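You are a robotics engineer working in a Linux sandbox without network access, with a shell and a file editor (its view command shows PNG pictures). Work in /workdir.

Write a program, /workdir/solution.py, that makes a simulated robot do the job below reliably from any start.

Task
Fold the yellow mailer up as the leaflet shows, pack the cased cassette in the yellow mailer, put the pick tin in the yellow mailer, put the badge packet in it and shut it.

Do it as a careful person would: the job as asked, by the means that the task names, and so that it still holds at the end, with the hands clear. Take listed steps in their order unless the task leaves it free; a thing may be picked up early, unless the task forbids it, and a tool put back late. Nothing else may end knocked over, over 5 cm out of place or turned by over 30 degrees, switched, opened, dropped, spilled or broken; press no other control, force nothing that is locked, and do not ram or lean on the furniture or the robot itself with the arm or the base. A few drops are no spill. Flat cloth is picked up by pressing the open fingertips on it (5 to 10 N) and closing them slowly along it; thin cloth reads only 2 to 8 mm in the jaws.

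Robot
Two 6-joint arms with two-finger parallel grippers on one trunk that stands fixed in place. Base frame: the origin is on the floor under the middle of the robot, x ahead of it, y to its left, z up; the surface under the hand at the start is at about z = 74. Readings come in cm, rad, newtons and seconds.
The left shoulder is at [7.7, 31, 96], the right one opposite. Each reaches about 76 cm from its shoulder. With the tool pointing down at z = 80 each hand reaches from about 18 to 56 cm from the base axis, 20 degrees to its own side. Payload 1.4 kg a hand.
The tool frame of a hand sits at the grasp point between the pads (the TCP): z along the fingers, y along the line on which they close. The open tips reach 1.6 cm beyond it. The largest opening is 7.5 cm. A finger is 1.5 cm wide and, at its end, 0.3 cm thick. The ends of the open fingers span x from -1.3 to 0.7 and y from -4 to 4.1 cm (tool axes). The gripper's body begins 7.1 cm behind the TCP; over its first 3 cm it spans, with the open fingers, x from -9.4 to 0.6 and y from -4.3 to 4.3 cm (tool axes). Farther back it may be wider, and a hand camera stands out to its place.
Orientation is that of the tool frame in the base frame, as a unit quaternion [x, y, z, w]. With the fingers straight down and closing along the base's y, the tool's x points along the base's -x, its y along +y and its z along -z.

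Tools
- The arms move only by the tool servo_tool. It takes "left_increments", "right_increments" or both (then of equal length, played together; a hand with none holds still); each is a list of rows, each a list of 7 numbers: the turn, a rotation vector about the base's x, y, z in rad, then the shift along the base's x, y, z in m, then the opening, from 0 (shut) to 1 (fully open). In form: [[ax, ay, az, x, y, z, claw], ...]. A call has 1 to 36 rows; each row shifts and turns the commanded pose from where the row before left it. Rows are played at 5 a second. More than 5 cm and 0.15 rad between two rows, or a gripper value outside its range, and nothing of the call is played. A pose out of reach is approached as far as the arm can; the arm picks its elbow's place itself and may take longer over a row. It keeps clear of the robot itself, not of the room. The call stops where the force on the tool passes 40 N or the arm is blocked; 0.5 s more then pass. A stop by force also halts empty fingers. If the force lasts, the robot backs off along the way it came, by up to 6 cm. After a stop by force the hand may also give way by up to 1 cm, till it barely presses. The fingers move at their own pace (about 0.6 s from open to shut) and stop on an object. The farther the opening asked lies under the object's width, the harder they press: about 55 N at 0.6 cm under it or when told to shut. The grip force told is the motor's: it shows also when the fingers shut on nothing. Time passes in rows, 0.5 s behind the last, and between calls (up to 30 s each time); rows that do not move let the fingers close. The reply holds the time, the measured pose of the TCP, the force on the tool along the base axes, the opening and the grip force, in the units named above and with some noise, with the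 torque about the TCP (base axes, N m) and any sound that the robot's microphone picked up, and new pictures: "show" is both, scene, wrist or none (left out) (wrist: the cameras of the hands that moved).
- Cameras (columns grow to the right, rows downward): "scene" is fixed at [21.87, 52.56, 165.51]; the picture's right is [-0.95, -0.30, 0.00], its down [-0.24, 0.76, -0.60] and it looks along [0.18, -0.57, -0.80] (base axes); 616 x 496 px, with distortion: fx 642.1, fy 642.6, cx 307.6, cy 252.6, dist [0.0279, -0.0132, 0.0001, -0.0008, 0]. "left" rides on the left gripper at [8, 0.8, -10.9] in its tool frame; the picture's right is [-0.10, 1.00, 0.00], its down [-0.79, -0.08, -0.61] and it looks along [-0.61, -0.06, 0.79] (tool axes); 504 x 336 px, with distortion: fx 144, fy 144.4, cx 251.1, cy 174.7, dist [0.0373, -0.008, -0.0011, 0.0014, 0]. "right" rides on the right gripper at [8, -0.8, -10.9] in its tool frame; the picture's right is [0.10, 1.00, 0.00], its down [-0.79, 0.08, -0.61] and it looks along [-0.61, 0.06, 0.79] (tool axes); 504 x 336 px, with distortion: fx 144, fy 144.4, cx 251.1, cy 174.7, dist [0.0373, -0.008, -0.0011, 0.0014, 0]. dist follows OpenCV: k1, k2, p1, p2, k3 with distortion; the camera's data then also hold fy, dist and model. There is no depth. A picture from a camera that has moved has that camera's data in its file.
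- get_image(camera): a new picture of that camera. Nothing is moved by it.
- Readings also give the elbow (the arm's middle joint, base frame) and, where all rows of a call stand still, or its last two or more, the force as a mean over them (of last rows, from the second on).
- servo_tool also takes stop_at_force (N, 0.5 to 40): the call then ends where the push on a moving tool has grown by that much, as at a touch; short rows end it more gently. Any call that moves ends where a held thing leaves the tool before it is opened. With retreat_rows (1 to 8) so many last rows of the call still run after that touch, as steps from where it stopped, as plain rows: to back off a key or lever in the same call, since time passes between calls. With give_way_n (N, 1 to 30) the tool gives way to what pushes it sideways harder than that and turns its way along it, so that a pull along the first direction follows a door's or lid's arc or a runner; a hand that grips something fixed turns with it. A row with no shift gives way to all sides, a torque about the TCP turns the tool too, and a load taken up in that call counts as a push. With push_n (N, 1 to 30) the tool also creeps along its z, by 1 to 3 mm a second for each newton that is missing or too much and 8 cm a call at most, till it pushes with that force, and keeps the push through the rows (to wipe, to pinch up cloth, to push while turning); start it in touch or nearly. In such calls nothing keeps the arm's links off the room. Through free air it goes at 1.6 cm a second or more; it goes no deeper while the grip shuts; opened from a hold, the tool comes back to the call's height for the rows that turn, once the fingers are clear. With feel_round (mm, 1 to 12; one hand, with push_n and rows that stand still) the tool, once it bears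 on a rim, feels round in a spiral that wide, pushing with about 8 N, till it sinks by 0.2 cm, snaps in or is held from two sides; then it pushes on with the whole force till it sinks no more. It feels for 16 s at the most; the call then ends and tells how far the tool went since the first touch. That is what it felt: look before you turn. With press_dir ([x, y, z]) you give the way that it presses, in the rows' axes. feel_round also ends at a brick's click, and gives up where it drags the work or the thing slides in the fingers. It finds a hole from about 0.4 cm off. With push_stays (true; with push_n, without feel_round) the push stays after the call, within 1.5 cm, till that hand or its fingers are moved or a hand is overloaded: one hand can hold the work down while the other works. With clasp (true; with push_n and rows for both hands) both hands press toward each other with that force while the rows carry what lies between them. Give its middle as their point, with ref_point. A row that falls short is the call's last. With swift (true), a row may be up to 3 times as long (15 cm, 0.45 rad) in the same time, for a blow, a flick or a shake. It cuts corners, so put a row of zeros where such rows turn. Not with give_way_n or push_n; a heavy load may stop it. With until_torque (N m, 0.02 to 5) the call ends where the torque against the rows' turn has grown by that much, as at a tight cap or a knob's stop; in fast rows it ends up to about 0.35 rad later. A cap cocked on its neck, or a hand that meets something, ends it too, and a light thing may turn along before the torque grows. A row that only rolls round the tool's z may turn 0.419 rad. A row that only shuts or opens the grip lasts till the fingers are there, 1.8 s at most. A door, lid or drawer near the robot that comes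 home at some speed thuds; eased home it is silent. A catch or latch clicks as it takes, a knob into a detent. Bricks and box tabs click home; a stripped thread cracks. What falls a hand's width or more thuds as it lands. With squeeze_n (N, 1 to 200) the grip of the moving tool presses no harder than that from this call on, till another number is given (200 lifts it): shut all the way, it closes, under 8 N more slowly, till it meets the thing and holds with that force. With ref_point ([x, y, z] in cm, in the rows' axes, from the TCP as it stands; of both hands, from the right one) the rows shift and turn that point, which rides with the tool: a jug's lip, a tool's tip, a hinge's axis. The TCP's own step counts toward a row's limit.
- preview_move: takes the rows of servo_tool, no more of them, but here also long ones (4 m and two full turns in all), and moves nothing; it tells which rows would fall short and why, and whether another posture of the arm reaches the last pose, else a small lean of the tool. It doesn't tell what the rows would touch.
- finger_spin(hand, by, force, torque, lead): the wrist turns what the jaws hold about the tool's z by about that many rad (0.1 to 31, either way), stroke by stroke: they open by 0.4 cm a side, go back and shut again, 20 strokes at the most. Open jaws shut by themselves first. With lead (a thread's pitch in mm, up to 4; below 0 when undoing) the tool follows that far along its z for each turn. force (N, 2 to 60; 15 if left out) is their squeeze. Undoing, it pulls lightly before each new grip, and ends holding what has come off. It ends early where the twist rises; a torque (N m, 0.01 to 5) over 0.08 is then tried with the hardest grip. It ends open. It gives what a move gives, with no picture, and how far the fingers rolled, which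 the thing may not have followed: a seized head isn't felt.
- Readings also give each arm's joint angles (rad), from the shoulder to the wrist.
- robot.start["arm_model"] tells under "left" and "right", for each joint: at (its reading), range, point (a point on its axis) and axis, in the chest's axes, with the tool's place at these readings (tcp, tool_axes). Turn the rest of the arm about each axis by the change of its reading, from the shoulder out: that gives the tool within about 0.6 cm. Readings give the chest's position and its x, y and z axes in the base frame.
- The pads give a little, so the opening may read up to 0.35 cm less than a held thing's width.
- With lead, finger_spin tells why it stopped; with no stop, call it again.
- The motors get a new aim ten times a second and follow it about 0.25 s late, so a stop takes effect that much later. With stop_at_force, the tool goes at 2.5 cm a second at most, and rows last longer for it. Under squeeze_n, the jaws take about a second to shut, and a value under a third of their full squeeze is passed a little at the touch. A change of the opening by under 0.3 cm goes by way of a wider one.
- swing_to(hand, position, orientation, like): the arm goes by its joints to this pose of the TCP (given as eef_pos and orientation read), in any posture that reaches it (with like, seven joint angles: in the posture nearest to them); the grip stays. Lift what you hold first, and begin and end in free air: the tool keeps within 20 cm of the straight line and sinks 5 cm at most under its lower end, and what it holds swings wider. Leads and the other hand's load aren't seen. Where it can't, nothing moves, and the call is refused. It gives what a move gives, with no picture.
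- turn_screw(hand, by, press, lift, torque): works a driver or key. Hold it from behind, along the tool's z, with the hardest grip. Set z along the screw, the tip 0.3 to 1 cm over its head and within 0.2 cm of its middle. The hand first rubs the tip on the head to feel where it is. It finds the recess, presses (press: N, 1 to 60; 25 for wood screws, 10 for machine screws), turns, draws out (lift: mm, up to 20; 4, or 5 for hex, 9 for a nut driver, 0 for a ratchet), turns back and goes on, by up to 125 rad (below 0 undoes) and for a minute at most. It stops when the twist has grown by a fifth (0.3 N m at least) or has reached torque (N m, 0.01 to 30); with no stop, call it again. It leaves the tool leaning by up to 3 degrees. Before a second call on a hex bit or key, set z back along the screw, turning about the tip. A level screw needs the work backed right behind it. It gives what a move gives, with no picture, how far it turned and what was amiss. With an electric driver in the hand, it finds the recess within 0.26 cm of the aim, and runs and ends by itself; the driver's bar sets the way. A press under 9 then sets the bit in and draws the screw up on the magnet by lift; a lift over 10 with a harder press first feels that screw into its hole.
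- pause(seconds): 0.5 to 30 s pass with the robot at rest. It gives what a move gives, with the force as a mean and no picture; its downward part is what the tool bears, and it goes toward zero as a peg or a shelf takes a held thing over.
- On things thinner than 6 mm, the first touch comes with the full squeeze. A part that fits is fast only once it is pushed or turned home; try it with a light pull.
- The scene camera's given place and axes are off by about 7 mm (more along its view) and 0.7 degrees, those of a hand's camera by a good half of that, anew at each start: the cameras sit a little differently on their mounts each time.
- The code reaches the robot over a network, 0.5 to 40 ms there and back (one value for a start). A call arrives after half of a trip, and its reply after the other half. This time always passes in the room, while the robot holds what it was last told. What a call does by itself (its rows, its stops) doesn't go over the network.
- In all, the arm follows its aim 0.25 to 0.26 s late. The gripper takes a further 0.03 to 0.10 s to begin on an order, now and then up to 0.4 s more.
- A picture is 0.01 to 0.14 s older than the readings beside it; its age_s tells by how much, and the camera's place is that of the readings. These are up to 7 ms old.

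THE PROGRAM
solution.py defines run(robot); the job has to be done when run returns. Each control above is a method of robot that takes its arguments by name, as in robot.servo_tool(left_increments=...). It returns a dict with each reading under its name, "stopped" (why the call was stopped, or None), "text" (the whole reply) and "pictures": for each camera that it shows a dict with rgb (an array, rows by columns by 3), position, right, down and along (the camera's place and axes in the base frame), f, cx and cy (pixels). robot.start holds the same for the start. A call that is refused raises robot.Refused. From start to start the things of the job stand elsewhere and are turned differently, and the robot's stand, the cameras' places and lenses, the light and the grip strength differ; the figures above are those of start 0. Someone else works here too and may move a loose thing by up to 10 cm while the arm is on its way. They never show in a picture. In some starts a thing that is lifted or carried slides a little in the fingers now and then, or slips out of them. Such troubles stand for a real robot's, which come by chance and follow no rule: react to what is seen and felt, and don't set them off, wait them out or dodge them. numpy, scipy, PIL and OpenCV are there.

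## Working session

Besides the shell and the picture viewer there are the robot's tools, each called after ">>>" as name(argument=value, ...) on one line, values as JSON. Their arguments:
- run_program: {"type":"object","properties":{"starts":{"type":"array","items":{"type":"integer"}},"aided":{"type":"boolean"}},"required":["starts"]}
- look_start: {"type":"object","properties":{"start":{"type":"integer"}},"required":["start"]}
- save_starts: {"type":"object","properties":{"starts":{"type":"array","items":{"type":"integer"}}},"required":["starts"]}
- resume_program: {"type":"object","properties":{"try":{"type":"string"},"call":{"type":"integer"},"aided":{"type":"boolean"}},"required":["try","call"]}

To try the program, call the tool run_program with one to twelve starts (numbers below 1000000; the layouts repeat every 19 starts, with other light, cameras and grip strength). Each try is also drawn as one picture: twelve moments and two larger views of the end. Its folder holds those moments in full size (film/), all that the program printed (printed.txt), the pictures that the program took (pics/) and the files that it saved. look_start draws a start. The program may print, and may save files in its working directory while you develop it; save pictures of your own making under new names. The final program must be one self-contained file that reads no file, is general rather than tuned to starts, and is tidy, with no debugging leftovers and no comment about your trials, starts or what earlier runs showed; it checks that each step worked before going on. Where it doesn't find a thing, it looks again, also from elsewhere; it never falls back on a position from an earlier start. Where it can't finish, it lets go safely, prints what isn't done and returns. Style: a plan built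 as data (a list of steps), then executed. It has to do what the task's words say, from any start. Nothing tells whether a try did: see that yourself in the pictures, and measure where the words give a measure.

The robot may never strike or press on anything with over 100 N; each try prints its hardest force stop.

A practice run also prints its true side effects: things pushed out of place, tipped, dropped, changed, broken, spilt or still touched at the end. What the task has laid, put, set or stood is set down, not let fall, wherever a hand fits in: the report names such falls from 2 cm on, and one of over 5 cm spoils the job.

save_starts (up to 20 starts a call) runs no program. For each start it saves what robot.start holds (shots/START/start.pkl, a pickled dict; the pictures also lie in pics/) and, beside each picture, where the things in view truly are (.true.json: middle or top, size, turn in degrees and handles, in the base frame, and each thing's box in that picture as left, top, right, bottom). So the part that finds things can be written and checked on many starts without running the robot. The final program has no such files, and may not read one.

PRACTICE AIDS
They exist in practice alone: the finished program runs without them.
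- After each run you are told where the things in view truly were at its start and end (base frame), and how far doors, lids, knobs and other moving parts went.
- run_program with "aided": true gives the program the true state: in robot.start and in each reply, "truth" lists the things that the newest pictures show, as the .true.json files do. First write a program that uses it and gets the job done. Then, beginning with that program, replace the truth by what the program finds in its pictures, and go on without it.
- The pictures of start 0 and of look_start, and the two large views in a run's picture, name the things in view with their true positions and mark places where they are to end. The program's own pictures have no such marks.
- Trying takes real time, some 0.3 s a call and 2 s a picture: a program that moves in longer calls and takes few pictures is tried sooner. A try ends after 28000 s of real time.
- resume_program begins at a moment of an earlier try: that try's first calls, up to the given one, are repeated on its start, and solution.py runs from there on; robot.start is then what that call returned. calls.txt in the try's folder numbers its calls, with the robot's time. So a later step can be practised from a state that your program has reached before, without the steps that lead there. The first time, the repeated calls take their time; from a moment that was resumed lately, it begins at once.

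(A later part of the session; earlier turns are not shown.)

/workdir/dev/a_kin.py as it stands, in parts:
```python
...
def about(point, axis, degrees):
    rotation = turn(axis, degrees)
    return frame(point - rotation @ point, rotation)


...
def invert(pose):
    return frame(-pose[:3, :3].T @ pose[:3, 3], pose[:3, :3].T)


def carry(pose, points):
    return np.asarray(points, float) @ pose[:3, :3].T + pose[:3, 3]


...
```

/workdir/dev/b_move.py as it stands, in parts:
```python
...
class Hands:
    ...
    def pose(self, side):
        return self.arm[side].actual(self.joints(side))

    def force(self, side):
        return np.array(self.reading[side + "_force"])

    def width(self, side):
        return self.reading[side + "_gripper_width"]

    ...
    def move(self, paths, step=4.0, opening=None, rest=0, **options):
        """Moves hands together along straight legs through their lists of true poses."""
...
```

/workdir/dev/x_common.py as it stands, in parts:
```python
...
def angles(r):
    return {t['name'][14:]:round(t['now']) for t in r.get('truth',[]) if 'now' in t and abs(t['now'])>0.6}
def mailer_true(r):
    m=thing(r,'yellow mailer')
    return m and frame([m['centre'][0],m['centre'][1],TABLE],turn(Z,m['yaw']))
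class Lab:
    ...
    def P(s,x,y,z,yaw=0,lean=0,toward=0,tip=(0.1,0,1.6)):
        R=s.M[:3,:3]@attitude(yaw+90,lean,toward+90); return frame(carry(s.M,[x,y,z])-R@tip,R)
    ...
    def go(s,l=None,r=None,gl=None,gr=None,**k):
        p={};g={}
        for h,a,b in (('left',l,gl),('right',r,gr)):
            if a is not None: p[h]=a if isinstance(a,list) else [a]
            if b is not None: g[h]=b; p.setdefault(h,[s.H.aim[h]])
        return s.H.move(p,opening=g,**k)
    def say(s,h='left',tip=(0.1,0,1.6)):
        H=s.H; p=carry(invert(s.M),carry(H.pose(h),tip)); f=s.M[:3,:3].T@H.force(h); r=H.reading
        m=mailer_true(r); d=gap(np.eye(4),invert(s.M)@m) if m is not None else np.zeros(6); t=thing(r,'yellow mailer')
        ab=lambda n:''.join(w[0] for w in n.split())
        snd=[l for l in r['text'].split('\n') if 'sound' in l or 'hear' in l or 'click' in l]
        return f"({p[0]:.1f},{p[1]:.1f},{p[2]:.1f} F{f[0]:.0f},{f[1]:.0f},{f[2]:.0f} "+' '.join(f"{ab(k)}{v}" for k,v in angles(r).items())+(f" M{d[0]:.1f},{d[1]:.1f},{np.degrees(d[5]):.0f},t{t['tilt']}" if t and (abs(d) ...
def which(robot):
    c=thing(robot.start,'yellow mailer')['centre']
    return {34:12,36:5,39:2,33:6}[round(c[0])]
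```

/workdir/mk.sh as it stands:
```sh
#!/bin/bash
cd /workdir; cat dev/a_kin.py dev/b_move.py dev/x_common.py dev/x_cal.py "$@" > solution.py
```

```bash
cd /workdir; cat > dev/x6.py <<'E'
def run(robot):
    n=which(robot); L=Lab(robot,n); P=L.P; go=L.go; H=L.H
    tip=(0.05,3.75,1.6); tip0=(0.05,0,1.6)
    S=lambda t=tip:L.say(tip=t)
    rad=np.radians
    g=-1 if n in (5,12) else 1
    go(P(-18,-5,8,0,50,-90),P(3,-3*g,8,90,35,90),1,0)
    go(r=P(3,-3*g,0.3,90,35,90))
    go(r=[H.aim['right']],rest=3,push_n=20,push_stays=True,press_dir=[0,0,-1])
    L.M=mailer_true(H.reading)
    Q=lambda x,y,z,lean=58,t=tip,yaw=0,tw=-90:P(x,y,z,yaw,lean,tw,t)
    s=5.0 if g<0 else 4.4; y=g*(5.9+s-0.4)
    E=lambda a,r,y=y:Q(-9-r*np.cos(rad(a)),y,0.25+r*np.sin(rad(a)))
    go(l=[E(30,8),Q(-15.6,y,0.05)],step=2,rest=1); o=S()
    go(l=E(-3,4.1),step=0.5); o+=S()
    go(l=[E(a,4.1) for a in range(10,61,10)],step=0.6); o+=S()
    go(l=[E(45,6),Q(-15.6,y,0.2)],step=1.5); o+=S(); print('lift',o)
    Rw=lambda a:L.M@about(np.array([0,g*5.9,0.15]),X*g,a)@invert(L.M)
    W=lambda a,x,lean,t=tip,off=0.6:Q(x,g*(5.9+s*np.cos(rad(a))+off*np.sin(rad(a))),0.25+s*np.sin(rad(a)),lean,t)
    if n in (5,6):
        go(l=W(0,-9.8,58),step=1); print('in',S())
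        for a in (15,30,45,60): go(l=W(a,-9.6,58),step=0.7); print(a,S())
        go(l=[W(30,-11,58),W(0,-12,58)],step=1); print('down',S())
    else:
        go(l=E(10,2),step=1); print('in',S())
        G=lambda e:L.M@about(np.array([-9,0,0.15]),Y,e)@invert(L.M)@P(-11,y,0.15,0,90,-90,tip0)
        go(l=G(33),gl=0,step=1,rest=3,squeeze_n=10); print('pinch',S(tip0),H.width('left'))
        go(l=G(50),step=1); print('ear',S(tip0))
        for a in (15,30,45): go(l=Rw(a)@G(50),step=0.7); print(a,S(tip0))
        go(l=[Rw(25)@G(40)],step=0.7)
        go(gl=0.4,rest=2); print('open',S(tip0))
        go(l=[W(10,-16,58),W(0,-12,58)],gl=1,step=1.5); print('down',S())
    go(l=W(3,-7.5,58),step=1,show='both'); print('under',S())
    go(l=W(30,-7,58),step=0.7); print(30,S())
    go(l=W(45,-7,55,tip0),gl=0,step=1.3); print(45,S(tip0))
    for a in (60,90,120,150,165,175,182) if g<0 else (60,90,105):
        go(l=W(a,-6.5,50,tip0),step=1,show='both' if a in(90,175) else None); print(a,S(tip0))
    go(l=[W(a,-6.5,50,tip0) for a in ((150,120,90,60) if g<0 else (60,35))],step=1,show='both'); print(S(tip0))
E
./mk.sh dev/x6.py
```

```text
(no output)
```

>>> run_program(starts=[12,5,2,6], aided=true)

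```text
start 12: the program ran to its end; ended at 43 s after 27 calls; force stops 0; side effects: mailer is still touched; picture: runs/014_start12/film.png
truly, at the start (base frame, cm): yellow mailer middle [34.1, -0.6, 74.1], turned -107.0 degrees; cased cassette middle [41.4, -32.4, 77.4], turned -41.0 degrees; yellow mailer inside top [34.5, -0.8, 74.3], turned -107.0 degrees; pick tin middle [59.6, 20.8, 74.8], turned 5.0 degrees; badge packet middle [48.0, 32.3, 74.8], turned 97.0 degrees; yellow mailer right outer wall middle [30.2, -13.1, 74.1], turned to -0.0 degrees (shut 90.0, open 0.0); yellow mailer right wall top middle [29.1, -16.9, 74.1], turned to 0.0 degrees (shut 90.0, open 0.0); yellow mailer right inner wall middle [27.9, -20.6, 74.1], turned to 0.0 degrees (shut 90.0, open 0.0); yellow mailer right back ear middle [39.6, -14.6, 74.1], turned to 0.0 degrees (shut 90.0, open 0.0); yellow mailer right front ear middle [21.7, -9.0, 74.1], turned to -0.0 degrees (shut 90.0, open 0.0); yellow mailer back wall middle [43.2, -3.5, 74.1], turned to -0.0 degrees (shut 90.0, open 0.0); yellow mailer front wall middle [25.0, 2.2, 74.1], turned to -0.0 degrees (shut 90.0, open 0.0); red plug middle [24.4, 52.1, 74.6], turned 0.0 degrees; yellow plug middle [27.4, 51.8, 74.6], turned 0.0 degrees; blue plug middle [30.4, 47.7, 74.6], turned 0.0 degrees; yellow mailer right lid wing middle [48.9, -16.7, 74.1], turned to 0.0 degrees (shut 90.0, open 0.0)
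truly, at the end (base frame, cm): yellow mailer middle [37.0, -2.0, 74.1], turned -81.0 degrees; cased cassette middle [41.4, -32.4, 77.4], turned -41.0 degrees; yellow mailer inside top [37.4, -1.9, 74.3], turned -81.0 degrees; pick tin middle [59.6, 20.8, 74.8], turned 5.0 degrees; badge packet middle [48.0, 32.3, 74.8], turned 97.0 degrees; yellow mailer left front ear middle [25.8, 7.9, 74.2], turned to 0.0 degrees (shut 90.0, open 0.0); yellow mailer back wall middle [46.4, -0.4, 74.2], turned to 0.0 degrees (shut 90.0, open 0.0); yellow mailer left outer wall middle [34.8, 10.8, 74.2], turned to 0.0 degrees (shut 90.0, open 0.0); yellow mailer left wall top middle [34.2, 14.8, 74.2], turned to -0.1 degrees (shut 90.0, open 0.0); yellow mailer right outer wall middle [39.1, -14.8, 74.2], turned to 0.0 degrees (shut 90.0, open 0.0); yellow mailer left inner wall middle [33.5, 18.6, 74.2], turned to 0.1 degrees (shut 90.0, open 0.0); yellow mailer right back ear middle [48.2, -11.9, 74.2], turned to 0.1 degrees (shut 90.0, open 0.0); yellow mailer front wall middle [27.6, -3.5, 74.2], turned to 0.0 degrees (shut 90.0, open 0.0); yellow mailer right wall top middle [39.8, -18.7, 74.2], turned to -0.0 degrees (shut 90.0, open 0.0); yellow mailer right front ear middle [29.6, -15.0, 74.2], turned to 0.1 degrees (shut 90.0, open 0.0); yellow mailer left back ear middle [44.3, 11.1, 74.2], turned to 0.3 degrees (shut 90.0, open 0.0)
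truly, parts that move: yellow mailer right outer wall turns from 90 (shut) to 0 (open) degrees: -0 at the start, -0 to 0.1 on the way, 0 at the end; yellow mailer right wall top turns from 90 (shut) to 0 (open) degrees: 0 at the start, 0 to 0 on the way, -0 at the end; yellow mailer right inner wall turns from 90 (shut) to 0 (open) degrees: 0 at the start, 0 to 0 on the way, 0 at the end; yellow mailer right back ear turns from 90 (shut) to 0 (open) degrees: 0 at the start, 0 to 0.1 on the way, 0.1 at the end; yellow mailer right front ear turns from 90 (shut) to 0 (open) degrees: -0 at the start, -0 to 0.1 on the way, 0.1 at the end; yellow mailer back wall turns from 90 (shut) to 0 (open) degrees: -0 at the start, -0 to -0 on the way, 0 at the end; yellow mailer front wall turns from 90 (shut) to 0 (open) degrees: -0 at the start, -0 to 0.1 on the way, 0 at the end; yellow mailer right lid wing turns from 90 (shut) to 0 (open) degrees: 0 at the start, 0 to 0 on the way, 0 at the end
lift (-15.7,-10.5,0.5 F-2,-0,3  M-1.0,0.4,0,t0)(-14.9,-10.4,0.5 F-12,-1,7  M-0.9,0.9,2,t0)(-11.2,-10.6,3.6 F-1,1,-2  M-0.6,1.1,5,t0)(-15.3,-10.6,0.5 F0,1,1  M-0.6,1.1,5,t0)
in (-12.6,-10.7,0.5 F-7,-3,3  M-0.1,1.6,10,t0)
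pinch (-11.5,-10.7,1.7 F-4,-5,7  M-0.0,1.8,12,t0) 2.82
ear (-11.4,-10.9,0.9 F-6,3,-3  M0.1,1.8,13,t0)
15 (-10.5,-9.9,2.7 F2,-6,4  M0.2,1.8,13,t0)
30 (-10.3,-9.1,3.8 F2,-7,2  M0.2,1.8,13,t0)
45 (-10.3,-8.0,4.6 F1,-6,2  M0.2,1.8,13,t0)
open (-10.3,-9.4,3.3 F0,-0,0  M0.2,1.8,13,t0)
down (-12.6,-10.3,0.5 F-3,1,1  M0.1,1.8,13,t0)
under (-8.6,-11.5,0.5 F-7,-0,3  M1.2,2.7,25,t0)
30 (-7.9,-11.6,1.9 F-4,-2,-0 lfe15 M1.3,2.7,26,t0)
45 (-6.9,-9.9,3.8 F-1,2,-2  M1.2,2.8,26,t0)
60 (-6.5,-8.8,4.5 F0,2,-1  M1.2,2.8,26,t0)
90 (-6.5,-6.4,5.3 F1,-4,3  M1.2,2.8,26,t0)
120 (-6.6,-3.8,4.6 F1,-3,1  M1.2,2.8,26,t0)
150 (-6.6,-1.8,2.8 F1,-5,2  M1.2,2.8,26,t0)
165 (-6.5,-1.3,1.7 F-0,-2,1  M1.2,2.8,26,t0)
175 (-6.6,-1.1,0.8 F1,-2,1  M1.2,2.8,26,t0)
182 (-6.4,-1.0,0.7 F-0,-2,2  M1.2,2.8,26,t0)
(-6.4,-9.0,4.5 F-1,2,-1  M1.2,2.8,26,t0)

start 5: the program ran to its end; ended at 35 s after 24 calls; force stops 0; side effects: mailer is still touched; picture: runs/014_start5/film.png
truly, at the start (base frame, cm): yellow mailer middle [36.1, -8.6, 74.1], turned -93.0 degrees; cased cassette middle [34.6, -37.5, 77.4], turned -16.0 degrees; yellow mailer inside top [36.5, -8.6, 74.3], turned -93.0 degrees; pick tin middle [32.4, 27.2, 74.8], turned 105.0 degrees; badge packet middle [51.2, 19.6, 74.8], turned -42.0 degrees; yellow mailer left inner wall middle [37.1, 12.3, 74.1], turned to 0.0 degrees (shut 90.0, open 0.0); yellow mailer left wall top middle [36.9, 8.4, 74.1], turned to 0.0 degrees (shut 90.0, open 0.0); yellow mailer left front ear middle [27.2, 3.5, 74.1], turned to -0.0 degrees (shut 90.0, open 0.0); yellow mailer left outer wall middle [36.7, 4.4, 74.1], turned to -0.0 degrees (shut 90.0, open 0.0); yellow mailer right front ear middle [26.1, -19.8, 74.1], turned to -0.0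 degrees (shut 90.0, open 0.0); yellow mailer front wall middle [26.6, -8.2, 74.1], turned to -0.0 degrees (shut 90.0, open 0.0); yellow mailer right outer wall middle [35.5, -21.6, 74.1], turned to -0.0 degrees (shut 90.0, open 0.0); yellow mailer left back ear middle [46.1, 2.6, 74.1], turned to 0.0 degrees (shut 90.0, open 0.0); yellow mailer right wall top middle [35.3, -25.6, 74.1], turned to 0.0 degrees (shut 90.0, open 0.0); yellow mailer right inner wall middle [35.1, -29.5, 74.1], turned to 0.0 degrees (shut 90.0, open 0.0); yellow mailer right back ear middle [44.9, -20.7, 74.1], turned to 0.0 degrees (shut 90.0, open 0.0)
truly, at the end (base frame, cm): yellow mailer middle [36.4, -8.6, 74.1], turned -91.0 degrees; cased cassette middle [34.6, -37.5, 77.4], turned -16.0 degrees; yellow mailer inside top [36.8, -8.6, 74.3], turned -91.0 degrees; pick tin middle [32.4, 27.2, 74.8], turned 105.0 degrees; badge packet middle [51.2, 19.6, 74.8], turned -42.0 degrees; yellow mailer left front ear middle [27.1, 3.2, 74.2], turned to 0.0 degrees (shut 90.0, open 0.0); yellow mailer back wall middle [46.0, -8.7, 74.2], turned to 0.0 degrees (shut 90.0, open 0.0); yellow mailer right outer wall middle [36.3, -21.6, 74.1], turned to 0.0 degrees (shut 90.0, open 0.0); yellow mailer right back ear middle [45.7, -20.3, 74.2], turned to 0.0 degrees (shut 90.0, open 0.0); yellow mailer left outer wall middle [36.6, 4.4, 74.2], turned to 0.0 degrees (shut 90.0, open 0.0); yellow mailer left wall top middle [36.6, 8.4, 74.2], turned to -0.0 degrees (shut 90.0, open 0.0); yellow mailer front wall middle [26.9, -8.5, 74.2], turned to 0.0 degrees (shut 90.0, open 0.0); yellow mailer left inner wall middle [36.7, 12.3, 74.2], turned to -0.0 degrees (shut 90.0, open 0.0); yellow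 mailer right wall top middle [36.2, -25.6, 74.2], turned to -0.0 degrees (shut 90.0, open 0.0); yellow mailer right front ear middle [26.9, -20.1, 74.2], turned to 0.0 degrees (shut 90.0, open 0.0); yellow mailer lid middle [55.4, -8.8, 74.2], turned to -0.0 degrees (shut 90.0, open 0.0)
truly, parts that move: yellow mailer left inner wall turns from 90 (shut) to 0 (open) degrees: 0 at the start, 0 to 0 on the way, -0 at the end; yellow mailer left wall top turns from 90 (shut) to 0 (open) degrees: 0 at the start, 0 to 0 on the way, -0 at the end; yellow mailer left front ear turns from 90 (shut) to 0 (open) degrees: -0 at the start, -0 to 0.3 on the way, 0 at the end; yellow mailer left outer wall turns from 90 (shut) to 0 (open) degrees: -0 at the start, -0 to 0.1 on the way, 0 at the end; yellow mailer right front ear turns from 90 (shut) to 0 (open) degrees: -0 at the start, -0 to -0 on the way, 0 at the end; yellow mailer front wall turns from 90 (shut) to 0 (open) degrees: -0 at the start, -0 to 0.1 on the way, 0 at the end; yellow mailer right outer wall turns from 90 (shut) to 0 (open) degrees: -0 at the start, -0 to -0 on the way, 0 at the end; yellow mailer left back ear turns from 90 (shut) to 0 (open) degrees: 0 at the start, 0 to 0 on the way, 0 at the end
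lift (-15.7,-10.6,0.2 F-1,-1,2 )(-14.0,-10.6,0.2 F-10,-1,6 )(-11.5,-10.6,3.3 F-1,-0,-0  M0.1,0.2,2,t0)(-15.7,-10.7,0.3 F0,-1,3  M-0.0,0.2,2,t0)
in (-12.5,-10.9,0.4 F-1,-0,1  M0.1,0.3,2,t0)
15 (-12.3,-10.8,1.5 F0,-0,-2  M-0.0,0.3,2,t0)
30 (-12.3,-10.6,2.7 F-0,-3,-1  M-0.0,0.3,2,t0)
45 (-12.3,-10.0,3.6 F1,-0,-1  M-0.0,0.3,2,t0)
60 (-12.3,-9.1,4.4 F2,-0,-2  M-0.0,0.3,2,t0)
down (-14.6,-10.7,0.4 F-0,-3,5  M-0.0,0.3,2,t0)
under (-11.1,-10.8,0.6 F-1,-1,1  M-0.0,0.3,2,t0)
30 (-10.7,-10.5,2.5 F0,-0,-1  M-0.0,0.3,2,t0)
45 (-10.5,-9.8,3.8 F1,-2,1  M-0.0,0.3,2,t0)
60 (-10.0,-8.9,4.5 F-1,2,-3  M-0.0,0.3,2,t0)
90 (-10.0,-6.4,5.3 F0,-1,1  M-0.0,0.3,2,t0)
120 (-10.0,-3.9,4.6 F-1,-3,1  M-0.0,0.3,2,t0)
150 (-10.0,-1.7,2.8 F1,-3,0  M-0.0,0.3,2,t0)
165 (-10.0,-1.2,1.5 F-1,-2,1  M-0.0,0.3,2,t0)
175 (-10.0,-0.9,0.7 F1,-0,1  M-0.0,0.3,2,t0)
182 (-10.0,-0.7,0.4 F-0,-1,2  M-0.0,0.3,2,t0)
(-10.1,-8.9,4.3 F0,1,-1  M-0.0,0.3,2,t0)

start 2: the program ran to its end; ended at 38 s after 23 calls; force stops 0; side effects: mailer is still touched; picture: runs/014_start2/film.png
truly, at the start (base frame, cm): yellow mailer middle [39.2, -10.0, 74.1], turned -94.0 degrees; cased cassette middle [56.4, -41.2, 77.4], turned 9.0 degrees; yellow mailer inside top [39.6, -10.0, 74.3], turned -94.0 degrees; pick tin middle [47.0, 20.6, 74.8], turned 130.0 degrees; badge packet middle [68.9, 9.6, 74.8], turned -46.0 degrees; red plug middle [34.4, 37.1, 74.6], turned 0.0 degrees; yellow plug middle [37.4, 36.8, 74.6], turned 0.0 degrees; yellow mailer right front ear middle [28.9, -20.9, 74.1], turned to -0.0 degrees (shut 90.0, open 0.0); yellow mailer front wall middle [29.7, -9.3, 74.1], turned to -0.0 degrees (shut 90.0, open 0.0); blue plug middle [40.4, 32.7, 74.6], turned 0.0 degrees; yellow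 mailer right outer wall middle [38.2, -23.0, 74.1], turned to -0.0 degrees (shut 90.0, open 0.0); yellow mailer right wall top middle [37.9, -27.0, 74.1], turned to 0.0 degrees (shut 90.0, open 0.0); purple plug middle [43.4, 31.1, 74.6], turned 0.0 degrees; yellow mailer right inner wall middle [37.6, -30.9, 74.1], turned to 0.0 degrees (shut 90.0, open 0.0); yellow mailer left front ear middle [30.7, 2.3, 74.1], turned to -0.0 degrees (shut 90.0, open 0.0); yellow mailer right back ear middle [47.7, -22.3, 74.1], turned to 0.0 degrees (shut 90.0, open 0.0)
truly, at the end (base frame, cm): yellow mailer middle [39.7, -9.9, 74.1], turned -97.0 degrees; cased cassette middle [56.4, -41.2, 77.4], turned 9.0 degrees; yellow mailer inside top [40.1, -10.0, 74.3], turned -97.0 degrees; pick tin middle [47.0, 20.6, 74.8], turned 130.0 degrees; badge packet middle [68.9, 9.6, 74.8], turned -46.0 degrees; yellow mailer left back ear middle [50.4, 0.5, 74.2], turned to -0.0 degrees (shut 90.0, open 0.0); yellow mailer front wall middle [30.2, -8.8, 74.2], turned to 0.0 degrees (shut 90.0, open 0.0); yellow mailer back wall middle [49.2, -11.1, 74.1], turned to -0.0 degrees (shut 90.0, open 0.0); yellow mailer right outer wall middle [38.2, -22.8, 74.1], turned to 0.0 degrees (shut 90.0, open 0.0); yellow mailer right front ear middle [29.0, -20.4, 74.2], turned to 0.0 degrees (shut 90.0, open 0.0); yellow mailer left outer wall middle [41.2, 3.0, 74.2], turned to 0.1 degrees (shut 90.0, open 0.0); yellow mailer left lid wing middle [59.8, -1.3, 74.2], turned to 0.0 degrees (shut 90.0, open 0.0); yellow mailer left wall top middle [41.7, 6.9, 74.2], turned to -0.0 degrees (shut 90.0, open 0.0); yellow mailer lid middle [58.5, -12.2, 74.2], turned to -0.0 degrees (shut 90.0, open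 0.0); yellow mailer right wall top middle [37.7, -26.8, 74.2], turned to -0.0 degrees (shut 90.0, open 0.0); yellow mailer right back ear middle [47.7, -22.6, 74.2], turned to 0.0 degrees (shut 90.0, open 0.0)
truly, parts that move: yellow mailer right front ear turns from 90 (shut) to 0 (open) degrees: -0 at the start, -0 to -0 on the way, 0 at the end; yellow mailer front wall turns from 90 (shut) to 0 (open) degrees: -0 at the start, -0 to 0.1 on the way, 0 at the end; yellow mailer right outer wall turns from 90 (shut) to 0 (open) degrees: -0 at the start, -0 to -0 on the way, 0 at the end; yellow mailer right wall top turns from 90 (shut) to 0 (open) degrees: 0 at the start, 0 to 0 on the way, -0 at the end; yellow mailer right inner wall turns from 90 (shut) to 0 (open) degrees: 0 at the start, 0 to 0 on the way, -0 at the end; yellow mailer left front ear turns from 90 (shut) to 0 (open) degrees: -0 at the start, -0 to -0 on the way, 0 at the end; yellow mailer right back ear turns from 90 (shut) to 0 (open) degrees: 0 at the start, 0 to 0 on the way, 0 at the end; yellow mailer left inner wall turns from 90 (shut) to 0 (open) degrees: 0 at the start, 0 to 0 on the way, -0 at the end
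lift (-15.7,9.8,0.3 F-0,-3,1 )(-14.0,9.9,0.4 F-4,2,2 )(-11.3,9.7,3.1 F-1,1,-1 )(-15.4,9.9,0.6 F-1,-11,2 )
in (-13.4,10.5,0.6 F-7,-13,4  M-0.0,0.3,-2,t0)
pinch (-10.9,10.6,2.6 F-1,10,1  M-0.0,0.4,-3,t0) 4.58
ear (-10.3,9.8,1.7 F-1,-5,0  M-0.0,0.4,-3,t0)
15 (-10.6,9.1,1.8 F-2,-9,1  M-0.0,0.4,-3,t0)
30 (-10.3,8.6,3.1 F-1,-1,-4  M-0.0,0.4,-3,t0)
45 (-10.2,7.5,3.5 F-0,1,-2  M-0.0,0.4,-3,t0)
open (-10.4,9.0,3.3 F-0,-1,0  M-0.0,0.4,-3,t0)
down (-11.9,10.5,0.6 F-1,-5,0  M-0.0,0.4,-3,t0)
under (-7.7,10.5,0.9 F-2,-14,3  M-0.0,0.5,-3,t0)
30 (-7.2,10.2,2.2 F-0,-6,1  M-0.0,0.5,-3,t0)
45 (-6.9,9.4,3.3 F-2,-10,3  M-0.0,0.5,-3,t0)
60 (-6.6,8.6,3.8 F-3,-9,1  M-0.0,0.5,-3,t0)
90 (-6.5,6.4,4.2 F-1,-7,1  M-0.1,0.5,-3,t0)
105 (-6.5,5.3,4.2 F1,6,-2  M-0.1,0.5,-3,t0)
(-6.5,9.8,2.9 F-2,-13,1  M-0.1,0.5,-3,t0)

start 6: the program ran to its end; ended at 31 s after 20 calls; force stops 1, the hardest at 40 N; side effects: mailer is still touched; mailer left back ear is still touched; picture: runs/014_start6/film.png
truly, at the start (base frame, cm): yellow mailer middle [32.6, -3.9, 74.1], turned -103.0 degrees; cased cassette middle [50.3, -36.3, 77.4], turned -44.0 degrees; yellow mailer inside top [33.0, -3.9, 74.3], turned -103.0 degrees; pick tin middle [27.3, 22.3, 74.8], turned -118.0 degrees; badge packet middle [37.1, 27.4, 74.8], turned -1.0 degrees; yellow mailer right outer wall middle [29.5, -16.5, 74.1], turned to -0.0 degrees (shut 90.0, open 0.0); yellow mailer right wall top middle [28.6, -20.4, 74.1], turned to 0.0 degrees (shut 90.0, open 0.0); yellow mailer right back ear middle [39.0, -17.4, 74.1], turned to 0.0 degrees (shut 90.0, open 0.0); yellow mailer right front ear middle [20.7, -13.0, 74.1], turned to -0.0 degrees (shut 90.0, open 0.0); yellow mailer left front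 ear middle [26.1, 9.7, 74.1], turned to -0.0 degrees (shut 90.0, open 0.0); yellow mailer left wall top middle [36.5, 12.7, 74.1], turned to 0.0 degrees (shut 90.0, open 0.0); yellow mailer right inner wall middle [27.7, -24.2, 74.1], turned to 0.0 degrees (shut 90.0, open 0.0); yellow mailer left outer wall middle [35.6, 8.8, 74.1], turned to -0.0 degrees (shut 90.0, open 0.0); yellow mailer back wall middle [41.9, -6.1, 74.1], turned to -0.0 degrees (shut 90.0, open 0.0); yellow mailer left inner wall middle [37.4, 16.5, 74.1], turned to 0.0 degrees (shut 90.0, open 0.0); yellow mailer front wall middle [23.3, -1.6, 74.1], turned to -0.0 degrees (shut 90.0, open 0.0)
truly, at the end (base frame, cm): yellow mailer middle [33.4, -2.4, 74.1], turned -104.0 degrees; cased cassette middle [50.3, -36.3, 77.4], turned -44.0 degrees; yellow mailer inside top [33.8, -2.5, 74.3], turned -104.0 degrees; pick tin middle [27.3, 22.3, 74.8], turned -118.0 degrees; badge packet middle [37.1, 27.4, 74.8], turned -1.0 degrees; yellow mailer left back ear middle [45.1, 5.7, 76.2], turned to 48.3 degrees (shut 90.0, open 0.0); yellow mailer front wall middle [24.2, 0.0, 74.2], turned to 1.2 degrees (shut 90.0, open 0.0); yellow mailer left lid wing middle [54.4, 3.5, 74.6], turned to 0.0 degrees (shut 90.0, open 0.0); yellow mailer right outer wall middle [30.2, -15.0, 74.2], turned to 0.3 degrees (shut 90.0, open 0.0); yellow mailer back wall middle [42.7, -4.7, 74.3], turned to 1.7 degrees (shut 90.0, open 0.0); yellow mailer left outer wall middle [36.6, 10.2, 74.2], turned to 0.0 degrees (shut 90.0, open 0.0); yellow mailer right front ear middle [21.4, -11.3, 74.2], turned to 0.1 degrees (shut 90.0, open 0.0); yellow mailer left wall top middle [37.6, 14.1, 74.2], turned to -0.0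 degrees (shut 90.0, open 0.0); yellow mailer lid middle [51.7, -7.1, 74.6], turned to 0.6 degrees (shut 90.0, open 0.0); yellow mailer right wall top middle [29.2, -18.8, 74.2], turned to -0.0 degrees (shut 90.0, open 0.0); yellow mailer right back ear middle [39.6, -16.0, 74.3], turned to 0.0 degrees (shut 90.0, open 0.0)
truly, parts that move: yellow mailer right outer wall turns from 90 (shut) to 0 (open) degrees: -0 at the start, -0 to 0.3 on the way, 0.3 at the end; yellow mailer right wall top turns from 90 (shut) to 0 (open) degrees: 0 at the start, 0 to 0 on the way, -0 at the end; yellow mailer right back ear turns from 90 (shut) to 0 (open) degrees: 0 at the start, 0 to 0 on the way, 0 at the end; yellow mailer right front ear turns from 90 (shut) to 0 (open) degrees: -0 at the start, -0 to 0.1 on the way, 0.1 at the end; yellow mailer left front ear turns from 90 (shut) to 0 (open) degrees: -0 at the start, -0 to -0 on the way, 0 at the end; yellow mailer left wall top turns from 90 (shut) to 0 (open) degrees: 0 at the start, 0 to 0 on the way, -0 at the end; yellow mailer right inner wall turns from 90 (shut) to 0 (open) degrees: 0 at the start, 0 to 0 on the way, -0 at the end; yellow mailer left outer wall turns from 90 (shut) to 0 (open) degrees: -0 at the start, -0 to -0 on the way, 0 at the end
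lift (-15.7,10.3,0.7 F-1,3,0  M-0.5,0.2,0,t0)(-14.6,10.0,0.4 F-9,8,-0  M-0.6,0.2,0,t0)(-13.4,10.0,3.6 F-7,1,2 lbe37 M-0.6,0.2,-1,t0)(-15.6,9.6,0.4 F4,-12,3 lbe13 M-0.6,0.3,-1,t0)
in (-10.3,10.3,0.2 F-0,1,-1 lbe27 M-0.6,0.3,-1,t0)
15 (-10.0,10.1,0.4 F-2,10,-5 lbe29 M-0.6,0.3,-1,t0)
30 (-10.2,9.9,0.8 F-0,6,-5 lbe33 bw2 l-2 M-0.6,0.3,-1,t0)
45 (-10.5,9.6,1.1 F-1,5,-6 lbe36 bw2 l-3 M-0.7,0.2,-1,t0)
60 (-10.5,8.9,2.3 F-3,11,-5 lbe64 bw2 l-3 M-0.8,0.2,-1,t0)
down (-12.0,10.1,0.3 F-0,8,-2 lbe30 bw1 l-1 M-0.8,0.2,-1,t0)
under (-9.7,10.3,0.3 F-7,6,-0 lbe35 bw1 l-1 M-0.8,0.2,-1,t0)
30 (-9.6,10.3,0.3 F-4,1,-3 lbe38 bw1 l-1 M-0.8,0.2,-1,t0)
45 (-9.4,10.3,0.6 F-3,-9,0 lbe43 bw4 l-4 M-0.8,0.3,-1,t0)
60 (-9.4,10.1,0.8 F-4,14,-5 lbe47 bw5 l-6 M-0.8,0.2,-1,t0)
90 (-9.8,9.5,1.1 F-4,8,-9 lbe49 fw1 bw7 M-0.9,-0.0,1,t1)
105 (-10.1,9.2,1.3 F-5,9,-8 lbe49 fw1 bw8 M-1.0,-0.1,1,t1)
(-9.7,10.2,0.4 F-6,-6,-1 lbe48 fw1 bw2 M-1.0,0.2,0,t0)
```

```bash
cd /workdir; cat > dev/x7.py <<'E'
def run(robot):
    n=which(robot); L=Lab(robot,n); P=L.P; H=L.H
    m=-1 if n in (5,12) else 1; w,h=('left','right') if m<0 else ('right','left')
    rad=np.radians
    mv=lambda side,T,g=None,**k:H.move({side:T if isinstance(T,list) else [T]},opening=None if g is None else {side:g},**k)
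    H.move({w:[P(m*20,0,8,0,50,90*m)],h:[P(-m*4,0,8,-90*m,25,-90*m)]})
    mv(h,P(-m*4,0,0.2,-90*m,25,-90*m))
    mv(h,H.aim[h],rest=3,push_n=16,push_stays=True,press_dir=[0,0,-1])
    def tot():
        return round(sum(v for k,v in angles(H.reading).items() if k.startswith(w) and 'wall' in k))
    for op,lean in ((1,45),(1,55),(1,62),(1,68),(0,0),(0,50),(0,58)):
      try:
        tip=(0.05,-m*3.75,1.6) if op else (0.05,m*0.3 if lean==0 else 0,1.6)
        L.M=mailer_true(H.reading)
        Q=lambda d,z:P(m*(24.25-d),0,z,0,lean,90*m,tip)
        at=lambda:carry(invert(L.M),carry(H.pose(w),tip))
        mv(w,Q(-1.2,3),op); mv(w,Q(-1.2,-0.6),step=1.5,rest=1,show='both' if lean==45 else None); z0=at()[2]
        o=f'{op} {lean} z0={z0:.2f}:'
        for depth,dz,step in ((0.8,-0.3,0.5),(1.5,-0.3,0.5),(1.5,-0.8,0.5),(1.5,-0.3,2.5),(2.2,-0.3,0.5)):
            L.M=mailer_true(H.reading)
            mv(w,Q(-1,z0+dz),step=2); mv(w,Q(depth,z0+dz),step=0.6); p=at(); f=L.M[:3,:3].T@H.force(w)
            mv(w,Q(depth+0.4,z0+2.4),step=step); q=at()
            o+=f' [{24.25-m*p[0]:.1f},{p[2]-z0:.1f},{abs(f[0]):.0f}N {q[2]-z0:.1f}>{tot()}]'
            mv(w,Q(-1.2,z0+2),step=3)
        print(o)
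      except Trouble as e: print(op,lean,str(e)[:40])
E
./mk.sh dev/x7.py
```

```text
(no output)
```

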